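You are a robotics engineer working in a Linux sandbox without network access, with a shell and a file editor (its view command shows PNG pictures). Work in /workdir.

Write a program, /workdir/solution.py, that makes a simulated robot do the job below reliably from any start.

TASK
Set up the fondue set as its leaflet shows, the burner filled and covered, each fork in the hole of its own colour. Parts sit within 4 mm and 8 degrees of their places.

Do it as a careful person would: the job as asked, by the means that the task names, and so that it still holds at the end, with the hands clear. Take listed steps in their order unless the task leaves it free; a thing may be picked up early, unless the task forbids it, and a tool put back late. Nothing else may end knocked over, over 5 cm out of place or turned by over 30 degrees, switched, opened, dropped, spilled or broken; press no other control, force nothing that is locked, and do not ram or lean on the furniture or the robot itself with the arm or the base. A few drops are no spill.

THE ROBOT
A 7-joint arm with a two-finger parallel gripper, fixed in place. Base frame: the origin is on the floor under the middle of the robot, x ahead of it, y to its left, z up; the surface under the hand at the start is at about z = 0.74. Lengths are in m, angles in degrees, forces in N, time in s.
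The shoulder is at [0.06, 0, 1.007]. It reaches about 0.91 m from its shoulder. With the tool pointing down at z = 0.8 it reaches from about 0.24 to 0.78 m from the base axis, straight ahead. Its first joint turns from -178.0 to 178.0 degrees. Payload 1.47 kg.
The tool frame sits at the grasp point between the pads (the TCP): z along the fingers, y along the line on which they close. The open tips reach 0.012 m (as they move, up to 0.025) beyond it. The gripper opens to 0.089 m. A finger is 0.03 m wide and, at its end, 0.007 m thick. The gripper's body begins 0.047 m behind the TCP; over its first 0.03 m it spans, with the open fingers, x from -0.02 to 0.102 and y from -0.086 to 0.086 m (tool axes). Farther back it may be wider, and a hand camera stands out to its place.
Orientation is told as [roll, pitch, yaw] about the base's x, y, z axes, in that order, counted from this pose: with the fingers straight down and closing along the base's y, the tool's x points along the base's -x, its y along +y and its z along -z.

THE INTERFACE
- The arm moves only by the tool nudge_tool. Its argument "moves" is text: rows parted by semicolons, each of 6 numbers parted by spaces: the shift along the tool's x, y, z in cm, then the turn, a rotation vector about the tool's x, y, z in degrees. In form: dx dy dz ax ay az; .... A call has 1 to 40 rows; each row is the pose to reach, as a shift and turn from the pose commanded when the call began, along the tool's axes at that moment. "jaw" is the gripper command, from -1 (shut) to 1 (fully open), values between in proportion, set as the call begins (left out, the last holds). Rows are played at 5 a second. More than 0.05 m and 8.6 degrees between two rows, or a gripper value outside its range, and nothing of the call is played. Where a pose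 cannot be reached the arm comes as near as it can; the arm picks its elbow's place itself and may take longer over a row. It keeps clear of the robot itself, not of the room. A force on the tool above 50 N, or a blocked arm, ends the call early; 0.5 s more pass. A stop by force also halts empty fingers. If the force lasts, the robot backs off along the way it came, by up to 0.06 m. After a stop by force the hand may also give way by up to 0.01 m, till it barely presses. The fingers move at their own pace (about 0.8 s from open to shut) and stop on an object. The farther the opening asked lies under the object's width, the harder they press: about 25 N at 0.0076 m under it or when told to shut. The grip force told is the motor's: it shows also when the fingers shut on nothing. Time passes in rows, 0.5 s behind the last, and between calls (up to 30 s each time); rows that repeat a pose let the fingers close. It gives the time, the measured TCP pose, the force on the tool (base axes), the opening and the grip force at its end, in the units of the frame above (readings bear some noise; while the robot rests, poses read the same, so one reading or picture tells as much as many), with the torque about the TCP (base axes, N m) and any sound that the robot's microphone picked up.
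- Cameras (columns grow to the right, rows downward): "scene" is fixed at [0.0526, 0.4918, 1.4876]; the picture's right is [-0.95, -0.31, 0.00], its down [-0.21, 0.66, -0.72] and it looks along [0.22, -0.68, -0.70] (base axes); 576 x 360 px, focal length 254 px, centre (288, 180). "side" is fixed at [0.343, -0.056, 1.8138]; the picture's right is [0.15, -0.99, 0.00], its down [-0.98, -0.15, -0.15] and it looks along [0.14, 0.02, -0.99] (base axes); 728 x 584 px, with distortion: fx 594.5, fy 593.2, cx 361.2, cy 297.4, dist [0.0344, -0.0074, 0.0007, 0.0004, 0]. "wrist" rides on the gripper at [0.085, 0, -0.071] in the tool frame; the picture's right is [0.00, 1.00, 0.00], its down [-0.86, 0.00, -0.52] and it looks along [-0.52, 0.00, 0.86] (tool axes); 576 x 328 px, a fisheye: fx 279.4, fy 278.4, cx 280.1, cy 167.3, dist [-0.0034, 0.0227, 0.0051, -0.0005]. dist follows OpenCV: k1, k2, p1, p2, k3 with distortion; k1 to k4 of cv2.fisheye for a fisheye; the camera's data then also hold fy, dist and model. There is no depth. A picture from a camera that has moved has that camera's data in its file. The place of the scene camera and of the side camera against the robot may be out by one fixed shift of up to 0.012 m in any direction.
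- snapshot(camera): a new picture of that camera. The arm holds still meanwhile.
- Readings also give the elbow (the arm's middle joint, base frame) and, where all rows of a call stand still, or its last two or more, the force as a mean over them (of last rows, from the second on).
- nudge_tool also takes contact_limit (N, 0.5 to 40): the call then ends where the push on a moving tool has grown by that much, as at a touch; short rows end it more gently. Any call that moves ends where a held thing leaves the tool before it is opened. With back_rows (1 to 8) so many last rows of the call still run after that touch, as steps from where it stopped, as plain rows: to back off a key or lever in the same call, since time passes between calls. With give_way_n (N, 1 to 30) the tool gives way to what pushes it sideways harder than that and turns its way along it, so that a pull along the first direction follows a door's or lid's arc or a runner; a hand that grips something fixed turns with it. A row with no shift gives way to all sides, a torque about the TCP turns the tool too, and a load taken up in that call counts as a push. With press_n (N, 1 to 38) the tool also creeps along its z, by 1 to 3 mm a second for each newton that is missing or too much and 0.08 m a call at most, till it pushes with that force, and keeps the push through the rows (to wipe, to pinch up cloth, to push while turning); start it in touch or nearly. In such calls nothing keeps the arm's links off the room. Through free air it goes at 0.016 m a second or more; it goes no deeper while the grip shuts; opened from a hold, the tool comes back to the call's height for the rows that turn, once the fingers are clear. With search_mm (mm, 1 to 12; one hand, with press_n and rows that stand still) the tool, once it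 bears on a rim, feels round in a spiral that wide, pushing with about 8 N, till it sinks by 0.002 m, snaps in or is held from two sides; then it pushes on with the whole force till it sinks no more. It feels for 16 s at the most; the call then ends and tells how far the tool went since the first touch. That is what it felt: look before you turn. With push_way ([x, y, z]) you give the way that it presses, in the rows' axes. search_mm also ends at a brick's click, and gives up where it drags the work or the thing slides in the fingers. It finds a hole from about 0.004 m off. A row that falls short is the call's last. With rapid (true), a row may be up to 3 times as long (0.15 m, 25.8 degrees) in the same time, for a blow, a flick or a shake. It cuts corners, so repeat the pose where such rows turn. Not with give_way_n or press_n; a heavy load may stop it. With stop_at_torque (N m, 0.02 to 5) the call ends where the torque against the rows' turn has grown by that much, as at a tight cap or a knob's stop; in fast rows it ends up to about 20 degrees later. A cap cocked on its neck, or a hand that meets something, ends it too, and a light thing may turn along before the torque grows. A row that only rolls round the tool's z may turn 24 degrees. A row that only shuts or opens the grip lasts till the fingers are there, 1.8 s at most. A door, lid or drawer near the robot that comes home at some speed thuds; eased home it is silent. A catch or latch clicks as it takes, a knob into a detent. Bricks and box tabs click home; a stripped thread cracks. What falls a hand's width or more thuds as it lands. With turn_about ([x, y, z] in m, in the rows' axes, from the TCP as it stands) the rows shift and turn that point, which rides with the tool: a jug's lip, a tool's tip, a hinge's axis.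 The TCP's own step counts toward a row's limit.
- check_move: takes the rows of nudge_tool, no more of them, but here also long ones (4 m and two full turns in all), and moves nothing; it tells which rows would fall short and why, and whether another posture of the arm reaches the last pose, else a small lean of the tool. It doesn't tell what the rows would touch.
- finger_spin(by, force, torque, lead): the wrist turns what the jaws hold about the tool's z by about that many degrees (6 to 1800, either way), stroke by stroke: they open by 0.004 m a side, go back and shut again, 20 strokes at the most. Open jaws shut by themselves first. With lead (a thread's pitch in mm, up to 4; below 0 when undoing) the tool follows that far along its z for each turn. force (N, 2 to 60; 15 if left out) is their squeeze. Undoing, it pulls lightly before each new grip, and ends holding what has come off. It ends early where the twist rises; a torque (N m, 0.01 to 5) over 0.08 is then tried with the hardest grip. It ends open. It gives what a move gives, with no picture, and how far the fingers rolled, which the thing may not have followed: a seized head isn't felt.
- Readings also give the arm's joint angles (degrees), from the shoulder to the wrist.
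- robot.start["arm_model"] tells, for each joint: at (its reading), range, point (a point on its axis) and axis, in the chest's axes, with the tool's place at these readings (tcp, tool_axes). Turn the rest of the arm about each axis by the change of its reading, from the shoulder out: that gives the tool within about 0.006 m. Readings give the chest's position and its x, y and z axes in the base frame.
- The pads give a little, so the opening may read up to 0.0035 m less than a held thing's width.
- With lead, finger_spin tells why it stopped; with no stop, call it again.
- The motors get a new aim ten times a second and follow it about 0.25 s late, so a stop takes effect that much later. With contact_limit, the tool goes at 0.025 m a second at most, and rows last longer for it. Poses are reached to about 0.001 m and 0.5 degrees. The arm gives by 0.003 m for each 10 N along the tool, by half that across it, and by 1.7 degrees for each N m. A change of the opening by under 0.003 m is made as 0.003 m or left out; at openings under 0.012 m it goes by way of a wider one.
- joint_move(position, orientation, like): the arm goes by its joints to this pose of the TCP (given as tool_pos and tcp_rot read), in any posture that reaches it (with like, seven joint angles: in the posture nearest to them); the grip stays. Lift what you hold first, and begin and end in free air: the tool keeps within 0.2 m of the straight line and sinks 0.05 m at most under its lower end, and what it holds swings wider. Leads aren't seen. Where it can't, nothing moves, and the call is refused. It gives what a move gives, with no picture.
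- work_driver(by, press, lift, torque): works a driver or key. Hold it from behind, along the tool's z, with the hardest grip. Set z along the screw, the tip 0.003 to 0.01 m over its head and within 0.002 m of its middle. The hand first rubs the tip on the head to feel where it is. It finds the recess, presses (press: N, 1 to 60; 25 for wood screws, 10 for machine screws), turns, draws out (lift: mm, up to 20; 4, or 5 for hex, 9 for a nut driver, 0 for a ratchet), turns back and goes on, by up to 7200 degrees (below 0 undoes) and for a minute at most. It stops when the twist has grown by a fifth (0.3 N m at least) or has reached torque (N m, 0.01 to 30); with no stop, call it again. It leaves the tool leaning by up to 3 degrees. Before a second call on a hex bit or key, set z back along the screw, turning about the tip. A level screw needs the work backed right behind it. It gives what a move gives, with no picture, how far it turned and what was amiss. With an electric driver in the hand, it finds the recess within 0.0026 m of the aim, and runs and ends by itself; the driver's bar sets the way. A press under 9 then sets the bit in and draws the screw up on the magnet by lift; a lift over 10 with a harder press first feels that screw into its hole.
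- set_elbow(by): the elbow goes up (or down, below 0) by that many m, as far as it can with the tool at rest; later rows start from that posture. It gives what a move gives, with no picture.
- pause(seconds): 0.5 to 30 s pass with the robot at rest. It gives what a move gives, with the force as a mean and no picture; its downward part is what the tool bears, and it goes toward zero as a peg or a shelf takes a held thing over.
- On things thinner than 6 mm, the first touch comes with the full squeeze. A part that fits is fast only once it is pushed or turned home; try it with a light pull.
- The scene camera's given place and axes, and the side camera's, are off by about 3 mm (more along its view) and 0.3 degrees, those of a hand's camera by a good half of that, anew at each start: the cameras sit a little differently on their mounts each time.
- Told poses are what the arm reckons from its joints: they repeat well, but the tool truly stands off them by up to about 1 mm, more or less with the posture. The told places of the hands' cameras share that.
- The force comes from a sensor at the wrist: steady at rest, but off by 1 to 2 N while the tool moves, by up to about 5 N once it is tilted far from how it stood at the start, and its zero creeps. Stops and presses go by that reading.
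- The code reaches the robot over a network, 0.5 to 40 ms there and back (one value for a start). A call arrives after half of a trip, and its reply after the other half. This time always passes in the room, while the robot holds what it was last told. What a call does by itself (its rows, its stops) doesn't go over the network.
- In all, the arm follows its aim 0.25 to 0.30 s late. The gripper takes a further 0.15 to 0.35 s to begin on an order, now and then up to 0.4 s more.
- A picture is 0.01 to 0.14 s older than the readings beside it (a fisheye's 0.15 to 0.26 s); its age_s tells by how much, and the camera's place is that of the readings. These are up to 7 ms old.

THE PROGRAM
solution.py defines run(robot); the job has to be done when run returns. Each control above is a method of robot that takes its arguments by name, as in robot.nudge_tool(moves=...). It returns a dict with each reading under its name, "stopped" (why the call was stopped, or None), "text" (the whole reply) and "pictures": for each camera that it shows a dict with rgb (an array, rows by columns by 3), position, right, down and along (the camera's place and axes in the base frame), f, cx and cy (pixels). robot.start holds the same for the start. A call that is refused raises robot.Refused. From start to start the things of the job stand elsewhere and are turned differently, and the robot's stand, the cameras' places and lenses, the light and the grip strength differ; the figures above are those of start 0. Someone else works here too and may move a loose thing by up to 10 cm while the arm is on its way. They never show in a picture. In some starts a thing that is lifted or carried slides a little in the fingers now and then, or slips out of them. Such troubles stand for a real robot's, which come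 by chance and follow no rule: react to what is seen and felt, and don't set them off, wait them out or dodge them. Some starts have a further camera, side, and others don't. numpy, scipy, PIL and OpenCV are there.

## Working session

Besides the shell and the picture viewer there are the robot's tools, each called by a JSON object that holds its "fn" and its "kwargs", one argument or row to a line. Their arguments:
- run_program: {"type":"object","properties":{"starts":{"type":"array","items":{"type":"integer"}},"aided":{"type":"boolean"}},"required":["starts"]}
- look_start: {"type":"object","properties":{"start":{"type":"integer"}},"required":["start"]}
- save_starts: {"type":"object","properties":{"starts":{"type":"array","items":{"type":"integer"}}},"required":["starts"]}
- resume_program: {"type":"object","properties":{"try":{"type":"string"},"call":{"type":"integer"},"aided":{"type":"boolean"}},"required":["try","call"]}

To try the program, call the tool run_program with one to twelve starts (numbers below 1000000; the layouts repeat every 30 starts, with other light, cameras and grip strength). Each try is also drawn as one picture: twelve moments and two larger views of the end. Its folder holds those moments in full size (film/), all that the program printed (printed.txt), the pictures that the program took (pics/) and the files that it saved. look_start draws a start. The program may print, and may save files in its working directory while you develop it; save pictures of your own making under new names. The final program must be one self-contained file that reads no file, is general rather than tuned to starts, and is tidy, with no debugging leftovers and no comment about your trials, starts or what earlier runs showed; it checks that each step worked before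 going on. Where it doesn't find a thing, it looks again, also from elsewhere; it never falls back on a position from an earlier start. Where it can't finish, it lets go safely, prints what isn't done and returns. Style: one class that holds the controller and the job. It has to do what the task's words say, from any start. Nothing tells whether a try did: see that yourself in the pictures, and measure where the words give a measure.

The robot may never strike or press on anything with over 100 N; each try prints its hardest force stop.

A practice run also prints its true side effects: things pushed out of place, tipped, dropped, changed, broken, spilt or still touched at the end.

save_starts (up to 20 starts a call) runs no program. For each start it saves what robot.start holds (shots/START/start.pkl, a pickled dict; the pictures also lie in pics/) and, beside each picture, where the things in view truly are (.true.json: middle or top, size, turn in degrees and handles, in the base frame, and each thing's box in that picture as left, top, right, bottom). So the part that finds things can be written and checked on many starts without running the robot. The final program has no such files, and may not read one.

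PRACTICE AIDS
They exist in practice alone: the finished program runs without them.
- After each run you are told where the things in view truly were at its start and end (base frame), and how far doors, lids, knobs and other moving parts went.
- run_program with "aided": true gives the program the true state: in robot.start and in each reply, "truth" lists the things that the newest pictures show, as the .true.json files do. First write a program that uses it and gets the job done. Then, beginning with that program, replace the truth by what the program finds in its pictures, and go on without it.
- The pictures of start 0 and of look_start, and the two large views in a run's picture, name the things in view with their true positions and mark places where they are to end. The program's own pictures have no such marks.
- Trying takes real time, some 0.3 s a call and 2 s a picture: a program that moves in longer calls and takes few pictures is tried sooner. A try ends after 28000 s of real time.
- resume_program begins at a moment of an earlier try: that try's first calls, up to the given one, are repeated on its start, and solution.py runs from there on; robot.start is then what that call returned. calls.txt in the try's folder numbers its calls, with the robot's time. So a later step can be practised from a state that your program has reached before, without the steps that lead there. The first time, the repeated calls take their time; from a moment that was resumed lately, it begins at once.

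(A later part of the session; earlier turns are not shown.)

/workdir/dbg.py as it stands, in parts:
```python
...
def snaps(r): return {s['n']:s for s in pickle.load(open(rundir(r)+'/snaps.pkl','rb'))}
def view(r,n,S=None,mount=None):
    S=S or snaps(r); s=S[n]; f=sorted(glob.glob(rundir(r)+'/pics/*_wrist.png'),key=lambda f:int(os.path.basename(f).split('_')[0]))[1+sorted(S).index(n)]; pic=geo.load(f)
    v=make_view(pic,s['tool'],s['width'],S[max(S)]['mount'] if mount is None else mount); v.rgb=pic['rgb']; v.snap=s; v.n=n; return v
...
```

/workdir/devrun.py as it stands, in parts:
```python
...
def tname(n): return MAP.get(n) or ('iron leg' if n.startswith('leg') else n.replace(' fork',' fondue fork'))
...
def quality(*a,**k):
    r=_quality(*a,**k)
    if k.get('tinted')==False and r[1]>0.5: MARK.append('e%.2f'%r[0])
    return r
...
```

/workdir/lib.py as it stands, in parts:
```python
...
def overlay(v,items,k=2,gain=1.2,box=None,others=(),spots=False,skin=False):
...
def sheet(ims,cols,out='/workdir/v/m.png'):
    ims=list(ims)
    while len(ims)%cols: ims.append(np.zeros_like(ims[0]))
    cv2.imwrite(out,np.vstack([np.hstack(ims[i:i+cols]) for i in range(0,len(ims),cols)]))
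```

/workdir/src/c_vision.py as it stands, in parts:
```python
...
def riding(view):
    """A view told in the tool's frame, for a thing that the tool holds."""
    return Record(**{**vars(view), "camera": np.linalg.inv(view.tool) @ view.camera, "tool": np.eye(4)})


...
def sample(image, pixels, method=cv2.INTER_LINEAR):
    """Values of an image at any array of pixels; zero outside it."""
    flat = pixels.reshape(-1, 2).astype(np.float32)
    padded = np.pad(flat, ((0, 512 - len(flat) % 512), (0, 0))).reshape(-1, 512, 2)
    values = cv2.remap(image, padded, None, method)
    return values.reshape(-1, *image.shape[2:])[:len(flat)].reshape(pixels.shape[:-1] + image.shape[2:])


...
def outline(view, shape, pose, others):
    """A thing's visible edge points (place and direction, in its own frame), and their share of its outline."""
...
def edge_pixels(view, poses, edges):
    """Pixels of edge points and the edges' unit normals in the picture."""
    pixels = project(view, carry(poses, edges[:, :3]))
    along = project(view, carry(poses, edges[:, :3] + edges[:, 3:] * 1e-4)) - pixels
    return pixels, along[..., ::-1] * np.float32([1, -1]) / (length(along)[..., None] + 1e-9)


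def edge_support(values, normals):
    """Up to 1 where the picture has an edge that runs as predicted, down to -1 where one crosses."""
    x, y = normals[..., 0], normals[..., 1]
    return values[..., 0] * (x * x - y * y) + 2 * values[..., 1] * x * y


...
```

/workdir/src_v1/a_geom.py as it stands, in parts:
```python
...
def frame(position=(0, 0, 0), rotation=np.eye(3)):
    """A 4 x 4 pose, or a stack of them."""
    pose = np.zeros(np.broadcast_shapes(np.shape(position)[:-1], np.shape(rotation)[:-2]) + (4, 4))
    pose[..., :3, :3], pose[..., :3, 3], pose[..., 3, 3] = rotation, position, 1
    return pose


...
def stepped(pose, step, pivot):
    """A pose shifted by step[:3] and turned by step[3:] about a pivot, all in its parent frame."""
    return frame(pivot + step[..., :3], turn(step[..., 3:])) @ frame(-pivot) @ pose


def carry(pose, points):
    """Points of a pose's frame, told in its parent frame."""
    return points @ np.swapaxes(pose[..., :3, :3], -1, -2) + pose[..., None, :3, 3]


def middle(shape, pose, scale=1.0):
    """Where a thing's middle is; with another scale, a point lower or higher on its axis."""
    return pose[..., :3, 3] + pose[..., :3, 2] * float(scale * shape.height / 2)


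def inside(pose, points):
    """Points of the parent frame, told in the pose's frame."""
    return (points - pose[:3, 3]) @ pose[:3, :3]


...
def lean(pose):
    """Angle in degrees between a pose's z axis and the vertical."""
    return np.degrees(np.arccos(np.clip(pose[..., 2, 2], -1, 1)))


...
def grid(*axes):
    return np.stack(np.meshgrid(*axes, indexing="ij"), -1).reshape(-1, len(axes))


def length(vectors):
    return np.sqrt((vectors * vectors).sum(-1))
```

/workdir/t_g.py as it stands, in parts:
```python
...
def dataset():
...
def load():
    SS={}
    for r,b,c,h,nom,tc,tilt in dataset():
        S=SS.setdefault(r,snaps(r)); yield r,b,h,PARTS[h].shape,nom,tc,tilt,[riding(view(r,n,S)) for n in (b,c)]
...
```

```bash
cd /workdir; cat t_g.py; cat devrun.py; cat dbg.py; cat t3.py; cat ev.sh; cat ed.py; cat lib.py; ls; ls runs* 2>/dev/null | tail -20
```

```text
from dbg import *
def dataset():
    f='v/grip.pkl'
    if os.path.exists(f): return pickle.load(open(f,'rb'))
    out=[]
    for r in sorted(os.listdir('runs')):
        if r[:3]<'020' or not os.path.exists(f'runs/{r}/snaps.pkl'): continue
        S=snaps(r); N=sorted(S); seen=set()
        for a,b,c in zip(N,N[1:],N[2:]):
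            s=S[b]; h=s['held']
            if h and not S[a]['held'] and S[c]['held']==h and PARTS[h].shape.slender and c-b<6:
                t=min([t for t in s['truth'] if t['name']==tname(h)],key=lambda t:length(middle(PARTS[h].shape,s['parts'][h][0])-t['centre']))
                out.append((r,b,c,h,s['in_hand'],inside(s['tool'],np.array(t['centre'])),t['tilt']))
    pickle.dump(out,open(f,'wb')); return out
def load():
    SS={}
    for r,b,c,h,nom,tc,tilt in dataset():
        S=SS.setdefault(r,snaps(r)); yield r,b,h,PARTS[h].shape,nom,tc,tilt,[riding(view(r,n,S)) for n in (b,c)]
if __name__=='__main__':
  for r,b,h,sh,nom,tc,tilt,V in load():
    ref=fit(sh,nom,V[1:],[],(.0015,.0005,.001,.006,.01,.01)); ref=fit(sh,ref,V[1:],[],(.0015,.0005,.001,.006,.01,.01))
    o=[]
    for VV in (V[:1],V[1:],V):
        far=fit(sh,wander(sh,nom,VV,[],SLID),VV,[],SLID)
        o.append('%s %.0f %.2f/%.2f'%(((far[:3,3]-ref[:3,3])*1000).round(1)[::2],lean(np.linalg.inv(ref)@far),quality(sh,far,VV,[],False)[0],quality(sh,ref,VV,[],False)[0]))
    print(r[4:],b,h[:5],'ref-nom',((middle(sh,ref)-middle(sh,nom))*1000).round(1)[::2],'ref-true',((middle(sh,ref)-tc)*1000).round(1)[::2],tilt,'|',' | '.join(o))
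"""Development wrapper: runs src/*.py with logging."""
import glob as _g, json, pickle, os, sys, time, traceback
for _f in sorted(_g.glob('/workdir/src/*.py')): exec(compile(open(_f).read(),_f,'exec'))
np.set_printoptions(precision=1,suppress=True,linewidth=200)
MAP={'burner cup':'burner cup','fuel gel':'fuel gel insert','collar':'brass burner collar','snuffer':'snuffer','pot ring':'iron pot ring','pot':'fondue pot','fork ring':'fork ring'}
def tname(n): return MAP.get(n) or ('iron leg' if n.startswith('leg') else n.replace(' fork',' fondue fork'))
LOG=None
def log(*a):
    print(*a,file=LOG,flush=True)
class Spy:
    def __init__(s,robot): s.r=robot; s.start=robot.start; s.Refused=robot.Refused; s.n=0; s.t=0; s.truth=[]; s.job=None; s.snaps=[]
    def __getattr__(s,name):
        f=getattr(s.r,name)
        def call(**k):
            s.n+=1
            try: o=f(**k)
            except s.Refused as e:
                log(f'   #{s.n} {name} REFUSED {e}'); raise
            if 'truth' in o and name=='snapshot':
                t=o['truth']; s.truth=t if isinstance(t,list) else t['things']
            if name=='snapshot':
                j=s.job; log(f'   #{s.n} snap')
                s.snaps.append(dict(n=s.n,camera=k.get('camera'),tool=j.tool,width=j.width,mount=j.mount,truth=s.truth,held=j.held and j.held.name,in_hand=j.in_hand,plate=j.plate.pose,
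                    parts={n:(p.pose,p.sure,p.placed) for n,p in j.parts.items()},furniture=[f.pose for f in j.furniture]))
            else:
                s.t=o['t']; ex={a:(round(b,3) if isinstance(b,float) else b) for a,b in k.items() if a not in('moves','position','orientation','like')}
                snd=[l for l in o['text'].split('\n') if 'sound' in l.lower() or 'heard' in l.lower()]
                log(f'   #{s.n} t{o["t"]:.0f} {name[:5]}',k.get('moves','').count(';')+1,ex or '',np.array(o['tool_pos'])*1000,np.array(o['tcp_rot']),'w%.1f'%(1000*o['width']),'F',np.array(o['ft_force']),'J3 %.0f J7 %.0f'%(o['joint angles'][2],o['joint angles'][6]),o['stopped'] or '',*snd)
            return o
        return call
def desc(part):
    if part.pose is None: return 'none'
    return '%s l%.0f h%.0f'%(middle(part.shape,part.pose)*1000,lean(part.pose),heading(part.pose))
_settle=settle
def settle(*a,**k):
    r=_settle(*a,**k); MARK.append(round(float(r[1]),2)); return r
MARK=[]
_quality=quality
def quality(*a,**k):
    r=_quality(*a,**k)
    if k.get('tinted')==False and r[1]>0.5: MARK.append('e%.2f'%r[0])
    return r
class Dev(FondueJob):
    def err(s,part):
        T=[t for t in s.robot.truth if t['name']==tname(part.name)]
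        if not T or part.pose is None: return ''
        c=middle(part.shape,part.pose); t=min(T,key=lambda t:length(c-t['centre'])); e=(c-t['centre'])*1000
        return 'ERR %s tilt %d yaw %d'%(e,t['tilt'],t['yaw'])
    def travel(s,goal):
        D=CFG.get('drop',{})
        if s.held and D.get(s.held.name):
            f=D[s.held.name].pop(0); st=s.route(goal)
            if f is not None:
                if st[0,2,3]>s.tool[2,3]+.001: s.move(st[0],step=.015)
                s.follow(st[:max(2,int(len(st)*f))]); w=s.held.width; s.held=None; s.set_jaw(w+0.02); log(' TEST DROP')
                raise RuntimeError('it slipped out of the fingers')
        return FondueJob.travel(s,goal)
CFG=json.load(open('/workdir/cfg.json'))
_in_grip=in_grip
def in_grip(shape,pose,views):
    r=_in_grip(shape,pose,views); d=np.linalg.inv(pose)@r[0]
    MARK.append('%s%s'%('SLID' if r[1] else '',(middle(shape,r[0])-middle(shape,pose))*1000)+'%.0f'%lean(d))
    return r[0],r[1] or (CFG.get('doubt') and len(views)==1)
def wrapm(name):
    base=getattr(FondueJob,name)
    def m(s,*a,**k):
        part=a[0] if a and hasattr(a[0],'name') else None; t0=time.process_time(); MARK.clear()
        if name in BIG: log(f'{name} {part.name if part else ""} ...')
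        try: r=base(s,*a,**k)
        except (RuntimeError,LookupError) as e:
            log(f' {name} !! {e}',MARK); raise
        extra=''
        if name=='choose_grip': extra='pitch %.0f open %.0f'%(lean(r[0]@frame(rotation=DOWN)),r[1]*1000)
        if name=='feel': extra='left %.1f'%(r*1000)
        if name=='gauge' and s.held: extra='in hand %s'%(s.in_hand[:3,3]*1000)
        if name=='find': extra=str(r)
        log(f' {name}',part.name+' '+desc(part)+' '+s.err(part) if part else '',extra,' '.join(map(str,MARK)),'%.1fs'%(time.process_time()-t0)); MARK.clear()
        return r
    setattr(Dev,name,m)
BIG=('set_up','pick','place','recover','survey','let_go')
for n in BIG+('find','look_around','choose_grip','gauge','check','feel','calibrate'):
    if hasattr(FondueJob,n): wrapm(n)
def run(robot):
    global LOG
    LOG=open('events.txt','w'); spy=Spy(robot); job=Dev(spy); spy.job=job; t0=time.process_time()
    try: job.run()
    except Exception: traceback.print_exc(file=LOG); print(traceback.format_exc()[-700:])
    finally:
        pickle.dump(spy.snaps,open('snaps.pkl','wb')); print('calls',spy.n,'pics',len(spy.snaps),'t',spy.t,'cpu %.0f'%(time.process_time()-t0))
from lib import *
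MAP={'burner cup':'burner cup','fuel gel':'fuel gel insert','collar':'brass burner collar','snuffer':'snuffer','pot ring':'iron pot ring','pot':'fondue pot','fork ring':'fork ring'}
def tname(n): return MAP.get(n) or ('iron leg' if n.startswith('leg') else n.replace(' fork',' fondue fork'))
PARTS={p.name:p for p in make_parts()}
def rundir(r): return sorted(glob.glob(f'/workdir/runs/{r}*'))[0]
def snaps(r): return {s['n']:s for s in pickle.load(open(rundir(r)+'/snaps.pkl','rb'))}
def view(r,n,S=None,mount=None):
    S=S or snaps(r); s=S[n]; f=sorted(glob.glob(rundir(r)+'/pics/*_wrist.png'),key=lambda f:int(os.path.basename(f).split('_')[0]))[1+sorted(S).index(n)]; pic=geo.load(f)
    v=make_view(pic,s['tool'],s['width'],S[max(S)]['mount'] if mount is None else mount); v.rgb=pic['rgb']; v.snap=s; v.n=n; return v
def things(s,but=()):
    T=[Record(shape=PLATE,pose=s['plate'],name='plate')]+[Record(shape=sh,pose=p,name='f') for sh,p in zip((LEAFLET,RACK,HOLDER),s['furniture'])]
    return T+[Record(shape=PARTS[n].shape,pose=p[0],name=n) for n,p in s['parts'].items() if p[0] is not None and n not in but]
if __name__=='__main__':
    r=sys.argv[1]; S=snaps(r); ims=[]; k=float(os.environ.get('K',1.3))
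    for n in map(int,sys.argv[2:]):
        v=view(r,n,S); T=things(v.snap)
        im=overlay(v,[(t.shape,t.pose) for t in T if t.name!='f'] if not os.environ.get('RAW') else [],k=k); cv2.putText(im,str(n),(5,20),0,0.7,(0,255,255),2); ims.append(im)
    sheet(ims,int(os.environ.get('C',2)))
from dbg import *
ims=[]
for a in sys.argv[1:]:
    r,n=a.split(':'); S=snaps(r); v=view(r,int(n),S); s=v.snap; sh=PARTS[s['held']].shape
    k=3; raw=overlay(v,[],k=k); im=overlay(v,[(sh,s['parts'][s['held']][0])],k=k)
    for x in (raw,im)[:1+bool(os.environ.get('O'))]: ims.append(x[130*k:328*k,235*k:325*k])
sheet(ims,len(ims))
#!/bin/bash
# ev.sh run from to : compact event log
grep -v '^   #.*nudge [0-9]*  [^s]*$' runs/$1*/events.txt | grep -v -E "jaw|snap$|^ (pick|let_go|set_up|place|survey) [^!]|^(pick|let_go|place) " | sed -E 's/stopped in row ([0-9]+): the force on the tool changed.*/TOUCH \1/; s/nudge ([0-9]+) .*contact_limit.: ([0-9.]+).? /feel\1 /; s/ +/ /g' | cut -c1-${W:-150} | sed -n "${2:-1},${3:-\$}p"
import re
A,B,C,D,E=['/workdir/src/'+f for f in ('a_geom.py','b_shapes.py','c_vision.py','d_plan.py','e_job.py')]
def sub(f,a,b):
    s=open(f).read(); assert s.count(a)==1,(f,s.count(a),a); open(f,'w').write(s.replace(a,b))
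def fn(f,name,new):
    """replace a function or method by name"""
    s=open(f).read(); m=re.search(r'^( *)def '+name+r'\(',s,flags=re.M); assert m,name
    ind=m.group(1); end=re.compile(r'\n\n+(?= {0,%d}\S)'%len(ind)).search(s,m.end()); end=end.start() if end else len(s.rstrip('\n'))
    new=new.strip('\n')
    open(f,'w').write(s[:m.start()]+new+s[end:] if new else s[:m.start()]+s[end:].lstrip('\n'))
import glob as _g, json, pickle, os, sys, time
for _f in sorted(_g.glob('/workdir/src/*.py')): exec(compile(open(_f).read(),_f,'exec'))
import glob, geo
np.set_printoptions(precision=4,suppress=True,linewidth=170)
CAM=frame([0.085,0,-0.071],Rotation.from_matrix(np.array([[0,1,0],[-0.8554,0,-0.5180],[-0.5180,0,0.8554]]).T).as_matrix())
def load_view(p,width=0.089,mount=np.eye(4)):
    pic=geo.load(p)
    told=frame(pic['position'],Rotation.from_matrix(np.array([pic['right'],pic['down'],pic['along']]).T).as_matrix())
    v=make_view(pic,told@np.linalg.inv(CAM),width,mount); v.rgb=pic['rgb']; v.name=os.path.basename(p)[:3]; return v
def truth(s):
    T={}
    for f in glob.glob(f'/workdir/shots/{s%30}/pics/*.true.json'):
        for t in json.load(open(f))['things']:
            n=t['name']
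            if n=='iron leg': n+='%.2f'%t['centre'][1]
            T.setdefault(n,t)
    return T
def overlay(v,items,k=2,gain=1.2,box=None,others=(),spots=False,skin=False):
    im=cv2.resize((255*(v.rgb[:,:,::-1]/255.)**(1/gain)).astype(np.uint8),None,fx=k,fy=k,interpolation=cv2.INTER_CUBIC)
    al=[]
    def dot(uv,c,r=14):
        for u in uv: cv2.circle(im,tuple(int(x) for x in ((u+0.5)*k-0.5)*16),r,c,-1,cv2.LINE_AA,4)
    for sh,pose in items:
        if not len(sh.edges) or skin:
            for b in sh.boxes:
                c=grid(*b.T)
                for i in range(8):
                    for j in range(i):
                        if bin(i^j).count('1')==1: dot(project(v,carry(pose,np.linspace(c[i],c[j],40))),(255,0,255),10)
            if not len(sh.edges): continue
        P,_=outline(v,sh,pose,others)
        al.append(project(v,carry(pose,sh.skin)))
        if len(P): dot(project(v,carry(pose,P[:,:3])),(0,255,0))
        if spots: dot(project(v,carry(pose,sh.spots)),(0,0,255),20)
    if box and al:
        uv=np.vstack(al)*k; c=(uv.min(0)+uv.max(0))/2; h=max((uv.max(0)-uv.min(0)).max()/2*1.2,30*k); s=box/2/h
        im=cv2.warpAffine(im,np.array([[s,0,box/2-s*c[0]],[0,s,box/2-s*c[1]]]),(box,box),flags=cv2.INTER_AREA)
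    elif box: im=cv2.resize(im,(box,box))
    return im
def sheet(ims,cols,out='/workdir/v/m.png'):
    ims=list(ims)
    while len(ims)%cols: ims.append(np.zeros_like(ims[0]))
    cv2.imwrite(out,np.vstack([np.hstack(ims[i:i+cols]) for i in range(0,len(ims),cols)]))
__pycache__
base.py
cal011.pkl
cal1.py
cal2.py
cal3.py
cfg.json
colstat.py
crop.py
crops.py
dbg.py
dev.py
dev_solution.py
devrun.py
e1.py
ed.py
ev.sh
explore1.py
geo.py
kin.py
leaf.py
lib.py
mont.py
mounts.pkl
mp.py
orth.py
pics
runs
shots
solution.py
src
src_c_old.py
src_v1
start0
t1.py
t2.py
t3.py
t4.py
t_cal.py
t_find.py
t_fp.py
t_g.py
t_plan.py
tab.py
tab.txt
v
011_start9
012_start0
013_start0
014_start0
015_start0
016_start0
017_start0
017_start10
018_start2
018_start21
018_start25
019_start13
019_start17
019_start18
019_start22
019_start23
019_start5
020_start13
020_start2
020_start22
```

```bash
cd /workdir; export OMP_NUM_THREADS=1; python3 -c "
from t_g import *
for r,b,c,h,nom,tc,tilt in dataset(): print(r,b,c,h,(nom[:3,3]*1000).round(0),'pitch',lean(nom@frame(rotation=DOWN)).round(0),(tc*1000).round(1),tilt)
"
```

```text
020_start13 146 150 leg 1 [ 0. -0. 87.] pitch 0.0 [ 2.7  0.1 36.8] 1
020_start13 225 229 leg 2 [ 0. -0. 87.] pitch 0.0 [-0.5 -0.3 36.8] 1
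020_start13 256 260 leg 3 [ 0. -0. 87.] pitch 0.0 [-0.6  0.3 37.9] 1
020_start13 360 364 blue fork [-20.  -0. 127.] pitch 10.0 [-11.    0.4  61.2] 0
020_start13 391 395 white fork [  0.  -0. 129.] pitch 0.0 [-2.9  0.2 62.4] 1
020_start13 422 426 green fork [  0.  -0. 129.] pitch 0.0 [ 1.1 -0.1 62.8] 1
020_start13 453 457 purple fork [-20.  -0. 127.] pitch 10.0 [-10.1  -0.2  61.5] 0
020_start13 484 488 yellow fork [ -0.  -0. 129.] pitch 0.0 [-1.9 -0.6 62.7] 0
020_start13 645 649 yellow fork [94. -0. 59.] pitch 70.0 [31.4  0.3 35.9] 0
020_start2 144 148 leg 1 [ 0. -0. 87.] pitch 0.0 [ 0.4  0.3 37.7] 1
020_start2 175 179 leg 2 [ 0. -0. 87.] pitch 0.0 [ 2.7 -0.1 36.9] 1
020_start2 206 210 leg 3 [ 0. -0. 87.] pitch 0.0 [ 1.  -0.4 36.7] 0
020_start2 353 357 blue fork [-20.  -0. 127.] pitch 10.0 [-7.2 -0.1 62.2] 0
020_start2 384 388 white fork [  0.  -0. 129.] pitch 0.0 [ 0.1  0.  62.4] 0
020_start2 418 422 green fork [  0.  -0. 129.] pitch 0.0 [ 2.3 -0.3 61.8] 0
020_start2 449 453 purple fork [-20.   0. 127.] pitch 10.0 [-6.2 -0.4 62.4] 1
020_start2 480 484 yellow fork [  0.   0. 129.] pitch 0.0 [ 2.3 -0.4 63.2] 0
020_start2 511 515 red fork [-20.  -0. 127.] pitch 10.0 [-5.5 -1.  61.5] 1
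020_start22 162 166 leg 1 [ 0. -0. 87.] pitch 0.0 [-1.9  0.5 38.1] 0
020_start22 193 197 leg 2 [ 0. -0. 87.] pitch 0.0 [-0.1  0.5 37.4] 0
020_start22 224 228 leg 3 [ 0. -0. 87.] pitch 0.0 [-1.4  0.6 37.2] 0
020_start22 337 341 blue fork [-40.   0. 122.] pitch 20.0 [-16.3   0.7  60.2] 2
020_start22 368 372 white fork [  0.  -0. 129.] pitch 0.0 [-0.7 -0.6 64.8] 0
020_start22 399 403 green fork [  0.  -0. 129.] pitch 0.0 [-1.   0.6 63.3] 0
```

```bash
cd /workdir; export OMP_NUM_THREADS=1; O=1 python3 t3.py 020_start13:391 020_start13:395 020_start22:368 020_start22:372 020_start13:225 
```

```text
(no output)
```

View /workdir/v/m.png

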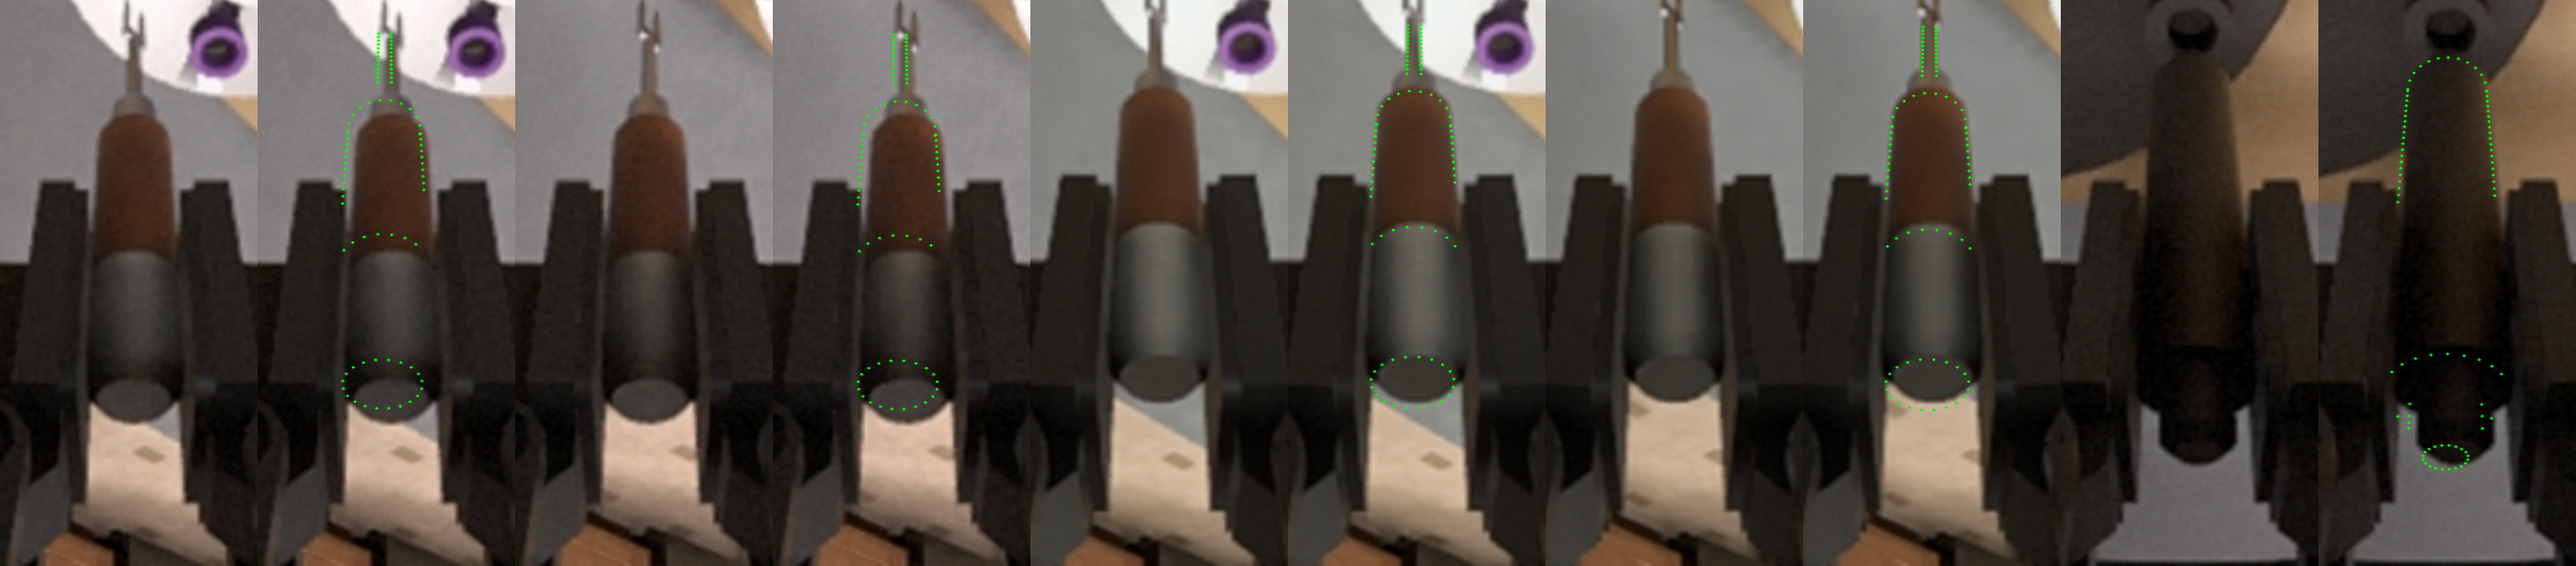

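```bash
cd /workdir; export OMP_NUM_THREADS=1; cat > t_g2.py <<'EOF'
from t_g import *
SEATED=(.0012,.0005,.0012,.005,.012,.01)
def slide_search(shape,pose,views,K=6,w=0.12):
    steps=grid(np.arange(-12,12.1,1)/1000,[0],np.arange(-12,12.1,1)/1000,[0],np.radians(np.arange(-8,8.1,1)),[0])
    near=fit(shape,pose,views,[],(.0003,.0005,.0003,.005,.003,.01))
    poses=np.float32(stepped(near,steps,np.array([0,0,.01])))
    sc=0
    for v in views:
        e=outline(v,shape,near,[])[0]; e=np.float32(e[::len(e)//60+1])
        px,n=edge_pixels(v,poses,e); val=sample(v.soft_edges,px)
        sc=sc+(edge_support(val,n)*val[...,2]).sum(1)/(val[...,2].sum(1)+3)
    c=[near]
    for _ in range(K):
        i=sc.argmax(); c.append(stepped(near,steps[i],np.array([0,0,.01])))
        sc[length((steps-steps[i])/[.003,1,.003,1,.05,1])<1]=-9
    c=[fit(shape,p,views,[],SEATED) for p in c]
    q=np.array([quality(shape,p,views,[],False)[0] for p in c])
    d=np.array([np.hypot(length(carry(p@np.linalg.inv(pose),np.array([[0,0,.01]]))[0]-[0,0,.01])/.01,lean(np.linalg.inv(pose)@p)/6) for p in c])
    return c,q,d
if __name__=='__main__':
  rng=np.random.default_rng(0); R=[]
  for r,b,h,sh,nom,tc,tilt,V in load():
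    ref=fit(sh,nom,V,[],(.0015,.0005,.001,.006,.01,.01)); ref=fit(sh,ref,V,[],(.0015,.0005,.001,.006,.01,.01))
    o=[]
    for k in range(5):
        a=rng.uniform(0,6.3); m=rng.uniform(.003,.007)*(k>0)
        start=stepped(nom,np.array([m*np.cos(a),0,m*np.sin(a),0,rng.uniform(-.06,.06)*(k>0),0]),np.array([0,0,.01]))
        t=time.time(); c,q,d=slide_search(sh,start,V[:1]); t=time.time()-t
        e=np.array([(p[:3,3]-ref[:3,3])*1000 for p in c]); R.append((h,k,q,d,e))
        i=(q*(1-.08*d*d)).argmax(); o.append('%5.1f %5.1f %.2f'%(e[i,0],e[i,2],q[i]))
    print(r[9:],b,h[:5],'%.2f'%quality(sh,ref,V[:1],[],False)[0],'|'.join(o),'%.1fs'%t)
  pickle.dump(R,open('v/R.pkl','wb'))
EOF
python3 t_g2.py
```

```text
13 146 leg 1 0.62   0.5  -0.6 0.54|  0.3  -0.7 0.60|  0.9  -1.7 0.57|  0.9  -1.6 0.59|  0.7  -1.2 0.58 0.1s
13 225 leg 2 0.57   0.1  -0.1 0.57| -3.5   3.4 0.52| -2.7   2.0 0.52| -1.0   2.6 0.54| -1.5   0.4 0.49 0.1s
13 256 leg 3 0.56   0.9  -0.6 0.54| -5.2  -1.0 0.50| -0.8   1.4 0.53| -3.1   1.9 0.50| -0.9   0.7 0.53 0.1s
13 360 blue  0.65   0.3  -0.5 0.65|  0.2   1.1 0.65|  0.3   1.0 0.65|  0.1   0.6 0.65|  0.1  -1.1 0.63 0.1s
13 391 white 0.79  -0.2   1.1 0.80|  0.4  -0.3 0.80| -0.5  -0.3 0.79| -0.3  -0.8 0.78| -0.1   0.7 0.80 0.1s
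13 422 green 0.58   0.4   0.3 0.59| -1.1  -0.1 0.54| -0.0   3.0 0.55|  0.7   2.9 0.56| -0.2   0.6 0.57 0.1s
13 453 purpl 0.68   0.4   3.0 0.70|  0.8   0.5 0.71|  0.1   2.7 0.70|  0.3  -1.0 0.68|  0.1  -0.1 0.69 0.1s
13 484 yello 0.57  -0.7   0.1 0.55| -0.3  -1.1 0.52|  0.2   0.1 0.58|  0.4   0.4 0.58| -0.0  -0.8 0.57 0.1s
13 645 yello 0.68   0.0   0.0 0.69| -1.0   2.5 0.67| -1.0   2.2 0.68|  1.1  -3.2 0.69|  0.4  -0.7 0.69 0.1s
2 144 leg 1 0.56   1.3  -0.3 0.57|  0.5  -0.2 0.55|  1.3  -1.6 0.52|  1.5  -0.4 0.54|  1.2  -0.9 0.56 0.1s
2 175 leg 2 0.50  -0.8   1.2 0.49| -0.6   1.6 0.49| -1.7   2.8 0.48| -2.6   1.8 0.48| -0.9   3.5 0.50 0.1s
2 206 leg 3 0.54  -0.8   2.0 0.57| -7.2  -2.7 0.54| -7.6  -1.0 0.54| -2.0   2.0 0.51| -1.0   1.9 0.52 0.1s
2 353 blue  0.72   0.3   0.9 0.73| -0.0   0.8 0.75| -0.2   2.7 0.72|  0.8   0.4 0.74|  0.4   1.3 0.73 0.1s
2 384 white 0.76   0.7   0.1 0.76|  0.3   0.3 0.74|  0.5   0.3 0.76|  0.8   0.4 0.76|  0.3   0.3 0.74 0.1s
2 418 green 0.56   0.1   0.9 0.59| -0.7   0.1 0.57|  0.4   1.8 0.58|  0.3   1.4 0.58|  0.6   0.9 0.56 0.1s
2 449 purpl 0.73   1.9   0.8 0.74|  1.0   1.1 0.73|  1.3   2.1 0.74|  0.6   0.4 0.73|  0.8   1.2 0.74 0.1s
2 480 yello 0.74   1.0   0.1 0.77|  1.3   1.2 0.76|  1.3  -0.8 0.74|  0.8  -0.0 0.76|  0.9  -0.1 0.75 0.1s
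2 511 red f 0.59  -0.3   1.6 0.58|  0.8  -1.8 0.57| -0.9   0.6 0.56| -0.3   0.4 0.58|  0.2  -2.2 0.57 0.1s
22 162 leg 1 0.49  -1.4   0.0 0.59| -3.5   0.0 0.61| -1.8   0.8 0.59| -2.1   1.6 0.59| -1.9  -0.0 0.60 0.2s
22 193 leg 2 0.63  -0.4  -0.4 0.63| -2.4  -2.3 0.60| -1.2  -0.0 0.57| -0.2  -1.1 0.62| -2.4  -1.0 0.62 0.1s
22 224 leg 3 0.64   0.0  -1.0 0.65| -0.4   0.8 0.62|  0.2   0.4 0.63|  0.4  -1.1 0.63|  0.4  -0.7 0.65 0.1s
22 337 blue  0.67   0.6  -0.0 0.70| -0.2   2.1 0.68|  0.5   0.3 0.70|  0.0   0.6 0.69|  0.3   0.0 0.70 0.1s
22 368 white 0.77   0.8   1.4 0.79|  0.9   0.5 0.77|  0.5  -0.0 0.78|  0.6   0.7 0.79|  0.2   0.2 0.78 0.1s
22 399 green 0.60  -0.1   0.5 0.62|  0.4   1.6 0.62|  0.5   0.2 0.63|  0.4   0.7 0.63| -0.2  -0.9 0.61 0.1s
```

```bash
cd /workdir; export OMP_NUM_THREADS=1; cat > t_g3.py <<'EOF'
from t_g2 import *
rng=np.random.default_rng(0); ims=[]
for r,b,h,sh,nom,tc,tilt,V in load():
    if 'leg' not in h: continue
    ref=fit(sh,nom,V,[],(.0015,.0005,.001,.006,.01,.01)); ref=fit(sh,ref,V,[],(.0015,.0005,.001,.006,.01,.01))
    o=[]
    for k in range(6):
        a=rng.uniform(0,6.3); m=rng.uniform(.003,.007)*(k>0)
        start=stepped(nom,np.array([m*np.cos(a),0,m*np.sin(a),0,rng.uniform(-.06,.06)*(k>0),0]),np.array([0,0,.01]))
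        c,q,d=slide_search(sh,start,V)
        e=np.array([(p[:3,3]-ref[:3,3])*1000 for p in c])
        i=(q*(1-.08*d*d)).argmax(); o.append('%5.1f %5.1f %.2f'%(e[i,0],e[i,2],q[i]))
    print(r[9:],b,((middle(sh,ref)-tc)*1000).round(1),'%.2f'%quality(sh,ref,V,[],False)[0],'|'.join(o))
    if b in (225,206,162):
        for v in V:
            k=4; im=overlay(v,[(sh,ref)],k=k,gain=2.2); ims.append(im[125*k:305*k,250*k:310*k])
sheet(ims,len(ims))
EOF
python3 t_g3.py
```

```text
13 146 [0.3 0.9 0. ] 0.66   0.0  -0.3 0.65| -0.1  -0.1 0.62|  0.1  -0.2 0.64|  0.3  -1.1 0.66|  0.2  -0.9 0.66| -0.0  -0.8 0.65
13 225 [0.3 1.1 0.5] 0.62   0.1  -0.1 0.62| -0.6   2.9 0.60| -0.1   0.7 0.63| -0.1  -0.4 0.57| -0.2   0.9 0.63| -0.2   1.1 0.63
13 256 [-0.3  0.6 -0.1] 0.58   0.4  -0.3 0.57| -0.3   0.7 0.57| -0.2  -0.9 0.57| -0.9   1.7 0.56| -0.8   1.6 0.56|  0.1  -0.7 0.58
2 144 [-0.3  0.5 -0.6] 0.62   0.1  -0.0 0.61|  0.4  -0.3 0.61| -0.1   0.5 0.61|  0.2  -0.7 0.60| -0.4   0.7 0.60| -0.4   0.7 0.60
2 175 [-2.7  0.4  1.2] 0.57   0.1  -0.1 0.57| -1.1   4.2 0.57|  0.4  -0.4 0.56| -0.6   2.2 0.57| -0.8   2.9 0.57|  0.1   0.8 0.56
2 206 [-1.4  1.2  1.3] 0.63  -0.5   1.9 0.65| -0.3  -0.1 0.62| -0.2   0.3 0.64|  0.5  -1.2 0.62|  0.1  -0.5 0.63| -0.6   2.0 0.63
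22 162 [ 2.4  0.1 -1.2] 0.60  -0.1  -0.8 0.61|  0.2  -2.3 0.60| -0.1  -0.7 0.61| -0.0  -1.7 0.61| -0.2  -0.3 0.61| -0.4  -1.0 0.60
22 193 [0.4 0.3 0.1] 0.68  -0.0  -0.1 0.68| -0.1   0.5 0.68| -0.3  -1.2 0.67|  0.0  -0.1 0.68|  0.5  -1.3 0.68|  0.1  -0.6 0.67
22 224 [ 1.2  0.2 -0.7] 0.68   0.0  -0.1 0.68|  0.1  -0.9 0.68| -0.0  -0.9 0.68| -0.2   0.6 0.67| -0.1  -0.4 0.68|  0.4  -1.0 0.68
```

View /workdir/v/m.png

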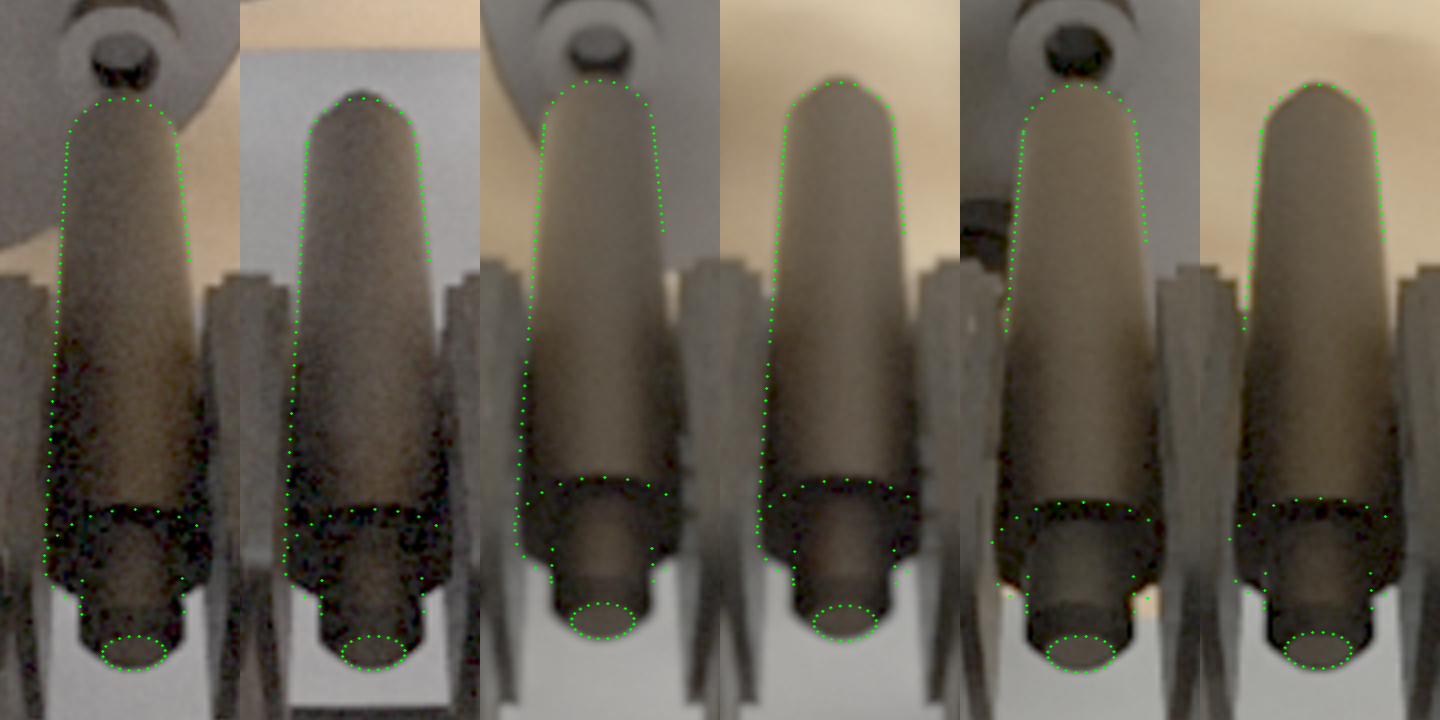

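```bash
cd /workdir; export OMP_NUM_THREADS=1; cat > t_g4.py <<'EOF'
from t_g2 import *
rng=np.random.default_rng(0)
for r in sorted(os.listdir('runs')):
    if r[:3]<'019' : continue
    S=snaps(r); N=sorted(S); seen=set()
    for a,b in zip(N,N[1:]):
        s=S[b]; h=s['held']
        if not h or S[a]['held'] or PARTS[h].shape.slender or h in seen: continue
        seen.add(h); sh=PARTS[h].shape; nom=np.linalg.inv(s['tool'])@s['parts'][h][0]
        t=[t for t in s['truth'] if t['name']==tname(h)]
        if not t: continue
        tc=inside(s['tool'],np.array(t[0]['centre'])); V=[riding(view(r,b,S))]; o=[]
        for k in range(4):
            a=rng.uniform(0,6.3); m=rng.uniform(.003,.007)*(k>0)
            start=stepped(nom,np.array([m*np.cos(a),0,m*np.sin(a),0,rng.uniform(-.06,.06)*(k>0),0]),np.array([0,0,.01]))
            c,q,d=slide_search(sh,start,V)
            e=np.array([(middle(sh,p)-tc)*1000 for p in c]); i=(q*(1-.08*d*d)).argmax()
            o.append('%5.1f %4.1f %4.1f %2.0f %.2f'%(*e[i],lean(np.linalg.inv(nom)@c[i]),q[i]))
        print('%-10s'%h,r[:3],r[9:],((middle(sh,nom)-tc)*1000).round(1),t[0]['tilt'],'|'.join(o))
EOF
python3 t_g4.py | sort | cut -c1-170
```

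```text
burner cup 019 13 [ 1.8  0.1 -0.7] 0   0.2  1.1  0.4  0 0.64| -0.1  1.0  0.6  1 0.63|  0.1  0.9  0.3  1 0.63| -0.2  1.0  0.7  1 0.64
burner cup 019 17 [ 0.6 -0.2 -0. ] 0  -0.5  0.7  0.1  0 0.67| -3.3 -0.2  2.8  1 0.56| -1.0  0.6  0.5  1 0.66| -1.4  0.5  0.9  0 0.65
burner cup 019 18 [ 0.  -0.4 -0.7] 0   0.3 -0.0 -0.2  0 0.70|  0.1 -0.0 -0.1  0 0.69|  0.0 -0.1  0.1  0 0.69| -0.1 -0.1  0.2  1 0.69
burner cup 019 22 [-0.  -0.9 -0.6] 0  -0.5 -0.5  0.1  0 0.64| -0.5 -0.5  0.1  0 0.64| -0.9 -0.5  0.5  0 0.64| -1.2 -0.4  0.7  1 0.63
burner cup 019 23 [ 0.3 -0.4 -0.4] 0  -0.6  0.3  0.5  0 0.69| -1.2  0.2  1.0  1 0.69| -1.2  0.1  0.6  2 0.58| -1.4  0.2  1.2  1 0.68
burner cup 019 5 [ 0.2 -0.1 -0. ] 0  -0.5 -0.1  0.1  0 0.60| -1.1 -0.0  0.8  0 0.59| -0.9 -0.0  0.5  0 0.60| -1.0 -0.0  0.7  0 0.60
burner cup 020 13 [ 0.8  0.1 -0.6] 1   0.3  1.2  0.3  0 0.60| -0.3  1.2  0.9  1 0.60| -4.0  0.2  3.5  3 0.49| -1.7  0.6  2.6  1 0.56
burner cup 020 2 [-0.9  0.2 -0.3] 0  -1.5  1.2  0.0  0 0.74| -4.9  0.2  3.0  3 0.55| -3.4  0.4  2.0  0 0.56| -4.6  0.1  3.3  1 0.54
burner cup 020 22 [ 1.1 -1.4 -1.9] 0   0.3 -0.6 -1.2  0 0.67|  0.1 -0.6 -1.0  0 0.67|  0.1 -0.6 -1.0  0 0.68| -0.3 -0.7 -0.6  1 0.66
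collar     019 13 [0.4 0.  0. ] 0   0.1  1.3  0.2  0 0.79|  0.4  1.2  0.1  1 0.78| -0.1  1.2 -0.2  3 0.77|  0.1  1.2  0.1  0 0.77
collar     019 17 [ 0.   0.2 -1.1] 0   0.3  0.3 -1.1  1 0.75|  0.2  0.3 -1.0  1 0.76|  0.2  0.3 -0.9  1 0.76|  0.3  0.3 -1.1  1 0.75
collar     019 18 [ 1.  -0.1 -0.4] 0   0.9  0.5 -0.7  1 0.71|  0.9  0.4 -0.7  1 0.71|  0.8  0.4 -0.7  1 0.71|  0.7  0.4 -0.5  0 0.70
collar     019 22 [1.3 0.1 0.3] 0   1.6  0.5 -0.3  0 0.73|  1.8  0.4 -0.5  1 0.74|  1.8  0.4 -0.5  1 0.74|  1.6  0.4 -0.3  0 0.73
collar     019 23 [-0.4  0.4 -0.2] 0   0.2  1.1  0.1  1 0.70|  0.0  1.0  0.2  1 0.70|  0.2  1.0  0.0  1 0.70| -0.0  1.0  0.2  1 0.69
collar     020 13 [ 0.1 -0.4  0.6] 0  -0.8  0.8  0.4  0 0.81| -0.7  0.7  0.8  3 0.79| -0.6  0.6 -0.0  0 0.77| -0.6  0.7  0.2  0 0.80
collar     020 2 [-1.2  0.5  0.6] 0  -0.4  1.2 -0.3  1 0.68| -0.9  1.0  0.2  1 0.67| -0.3  1.1 -0.4  1 0.67| -0.6  1.1 -0.1  1 0.68
collar     020 22 [ 1.   0.5 -0.7] 0   1.6  1.0 -1.6  0 0.74|  1.9  0.9 -1.9  1 0.74|  1.9  0.9 -1.9  1 0.73|  1.5  0.9 -1.5  0 0.72
fork ring  019 13 [ 0.9  0.2 -2. ] 0   0.5  1.0 -0.0  0 0.68|  0.3  1.0  0.1  1 0.68|  0.4  0.9  0.3  0 0.67|  0.4  0.9  0.3  0 0.67
fork ring  019 17 [ 0.3  0.5 -2.3] 0  -0.7  1.1 -0.4  0 0.72| -0.7  1.0 -0.4  0 0.71| -0.7  1.1 -0.4  0 0.71| -0.7  1.1 -0.4  0 0.72
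fork ring  019 18 [-0.4 -0.1 -0.2] 0  -0.6  0.1 -0.2  0 0.74| -0.6  0.1 -0.2  0 0.74| -0.6  0.1 -0.2  0 0.74| -0.7  0.1 -0.1  0 0.74
fork ring  020 13 [ 0.8 -0.3 -2.3] 0   0.5  0.8 -0.5  0 0.68|  0.4  0.8 -0.3  0 0.68|  0.5  0.8 -0.4  0 0.67|  0.6  0.8 -0.5  0 0.67
fork ring  020 2 [-1.4  0.3 -1.6] 0  -1.4  1.2  0.1  0 0.69| -1.6  1.1  0.3  0 0.69| -1.4  1.1  0.1  0 0.68| -1.3  1.1  0.1  0 0.68
fork ring  020 22 [ 2.2 -0.7 -2.5] 0   1.4  0.1 -0.6  0 0.70|  1.5  0.1 -0.6  0 0.70|  1.4  0.1 -0.5  0 0.70|  1.5  0.1 -0.6  0 0.70
fuel gel   019 13 [-0.3  0.1 -0.8] 0   1.1  0.1 -1.8  1 0.74|  0.9  0.1 -1.5  1 0.74|  1.1  0.1 -1.7  1 0.74|  1.0  0.0 -1.6  1 0.74
fuel gel   019 17 [ 0.6 -0.5 -0.6] 0   1.5  0.7 -1.3  1 0.72|  1.6  0.6 -1.4  1 0.72|  1.3  0.6 -1.1  1 0.71|  1.7  0.5 -1.5  1 0.71
fuel gel   019 18 [-0.7  0.1 -0.3] 0  -0.0  0.5 -0.2  1 0.68|  0.2  0.4 -0.6  1 0.67| -0.1  0.6  0.2  2 0.68|  0.6  0.4 -1.0  1 0.67
fuel gel   019 22 [ 0.3 -1.  -0.5] 0   0.8 -0.5 -0.6  2 0.70|  0.4 -0.4 -0.2  2 0.71|  0.7 -0.6 -0.5  2 0.68|  0.5 -0.5 -0.3  2 0.69
fuel gel   019 23 [ 0.4 -0.3 -0.1] 0   0.5  0.0  0.3  1 0.66|  0.8  0.0  0.1  2 0.67|  0.8  0.1  0.1  2 0.67|  0.5  0.0  0.3  1 0.67
fuel gel   020 13 [-0.7  0.7 -0.9] 0   1.0  0.9 -2.0  1 0.72|  1.0  0.9 -1.9  1 0.72|  1.2  0.8 -2.4  1 0.71|  0.9  0.8 -1.9  1 0.72
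fuel gel   020 2 [-0.7 -0.3 -0.1] 0  -1.3  0.4  1.3  2 0.68| -1.5  0.3  1.6  1 0.66| -0.8  0.2  0.9  2 0.68| -0.7  0.4  0.8  2 0.68
fuel gel   020 22 [ 1.3 -1.  -0.7] 0   1.8 -0.4 -0.7  2 0.70|  1.8 -0.4 -0.7  2 0.70|  2.1 -0.4 -1.1  3 0.69|  1.5 -0.3 -0.5  2 0.71
pot        019 13 [ 0.7 -0.3 -1.6] 1   0.8 -0.4 -0.6  1 0.66|  0.8 -0.2  0.4  1 0.69|  0.8 -0.4 -0.2  0 0.64|  0.9 -0.5  0.1  0 0.67
pot        019 17 [ 1.3  1.2 -3.2] 1   0.5  0.4  0.2  1 0.72|  0.5  0.5  0.3  1 0.72|  0.1  1.4  0.0  0 0.68|  0.1  1.3 -0.1  0 0.69
pot        019 18 [ 3.5  0.4 -0.7] 1  -0.3  0.2 -1.7  1 0.76| -0.3  0.3 -1.3  1 0.73| -0.5  0.4 -1.6  2 0.73| -0.3  0.2 -1.5  1 0.76
pot        020 13 [ 0.5 -0.2 -2.1] 1   1.0  0.2  1.9  0 0.65|  1.2 -0.1 -0.4  1 0.63|  1.0  0.4  0.7  1 0.67|  1.1  0.4  0.3  1 0.69
pot        020 2 [-1.3  0.3  1. ] 0  -0.8 -0.0 -0.6  1 0.65| -0.7  0.2 -0.3  1 0.63| -1.5  0.5  2.6  2 0.65| -0.6  0.2 -0.3  0 0.64
pot        020 22 [-2.7 -0.5 -0.6] 2  -2.0 -0.8  1.1  2 0.68| -1.9 -0.8  1.2  2 0.69| -1.8 -0.7  1.2  2 0.68|  0.3 -0.6 -1.0  3 0.65
pot ring   019 13 [-10.2  -2.   -2.1] 2 -10.4 -1.5  2.8  1 0.47|-10.9 -1.8  3.4  1 0.47|-10.6 -1.2  2.6  0 0.49|-10.4 -1.7  2.9  1 0.46
pot ring   019 17 [-9.3 -3.7 -0.3] 1 -10.0 -2.2 -0.5  0 0.59|-10.8 -3.5  1.5  2 0.45|-10.5 -2.9  0.8  2 0.50|-10.6 -3.1  1.0  1 0.50
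pot ring   019 18 [-8.8 -3.2 -2.9] 3 -10.2 -2.3  2.2  1 0.46|-10.5 -3.2  3.0  1 0.48|-10.5 -3.2  3.1  1 0.48|-10.6 -3.3  3.1  2 0.47
pot ring   019 23 [-9.1 -2.2 -2.4] 2  -9.5 -1.5  2.8  0 0.48|-10.1 -2.2  3.7  2 0.46| -9.6 -1.7  2.8  1 0.48| -9.9 -2.0  3.3  1 0.48
pot ring   020 13 [-9.8 -2.5 -1.3] 2 -10.1 -1.8  3.9  0 0.46|-10.4 -1.9  4.1  1 0.47|-10.5 -2.0  4.2  1 0.47|-10.4 -2.0  4.3  1 0.46
pot ring   020 2 [-10.2  -4.   -5.2] 4 -12.5 -3.6  5.2  1 0.38|-12.3 -3.8  5.2  2 0.38|-12.1 -3.5  4.5  1 0.37|-12.2 -3.5  4.4  2 0.39
pot ring   020 22 [-8.5 -4.3 -2.4] 2  -9.1 -3.3  0.8  1 0.51| -9.1 -3.4  0.9  1 0.50| -9.3 -3.7  1.2  2 0.49| -9.6 -4.1  2.0  3 0.46
snuffer    019 13 [0.2 0.1 0.4] 0   0.7  0.8  0.5  3 0.56|  0.7  0.6  0.2  2 0.50|  0.9  0.7  0.4  3 0.56|  0.8  0.7  0.6  4 0.55
snuffer    019 17 [-0.7  0.2 -0.1] 0  -0.9  0.6 -0.3  0 0.65| -1.1  0.6  0.1  0 0.65| -1.6  0.6  0.7  1 0.65| -0.9  0.6 -0.2  0 0.65
snuffer    019 18 [ 0.8  0.2 -0.6] 0  -0.1  1.0 -0.0  2 0.63| -0.1  0.9 -0.2  3 0.63|  0.4  0.9 -0.9  3 0.62| -0.0  0.9 -0.1  1 0.61
snuffer    019 22 [ 0.6 -0.6  1.2] 0   0.8  0.3  0.2  4 0.60|  0.2  0.1  0.4  1 0.54|  0.2 -0.0  0.8  3 0.53|  0.4  0.1  0.3  2 0.56
snuffer    019 23 [-1.2 -0.   0.3] 1   5.8  0.0 -2.8  6 0.58|  6.0 -0.0 -3.3  5 0.57|  7.2  0.2 -5.2  2 0.51|  3.8 -0.1  1.8  1 0.46
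snuffer    020 13 [ 0.1 -0.  -0.8] 1   0.1  1.3 -0.4  2 0.59|  1.8  0.6 -1.5  7 0.45| 17.0  0.6 -1.6  3 0.34| -0.4  1.1  1.2  6 0.55
snuffer    020 2 [-2.1 -0.4  0.3] 1  -1.6  0.5 -0.2  0 0.66| -1.4  0.4 -0.3  1 0.64| -1.1  0.4 -0.8  1 0.65| -0.6  0.4 -1.7  1 0.62
snuffer    020 22 [ 2.1 -0.1 -3. ] 1   0.9  0.8 -1.4  0 0.65|  1.2  0.8 -1.3  2 0.65|  1.4  0.8 -2.1  1 0.62|  1.3  0.8 -2.1  0 0.63
```

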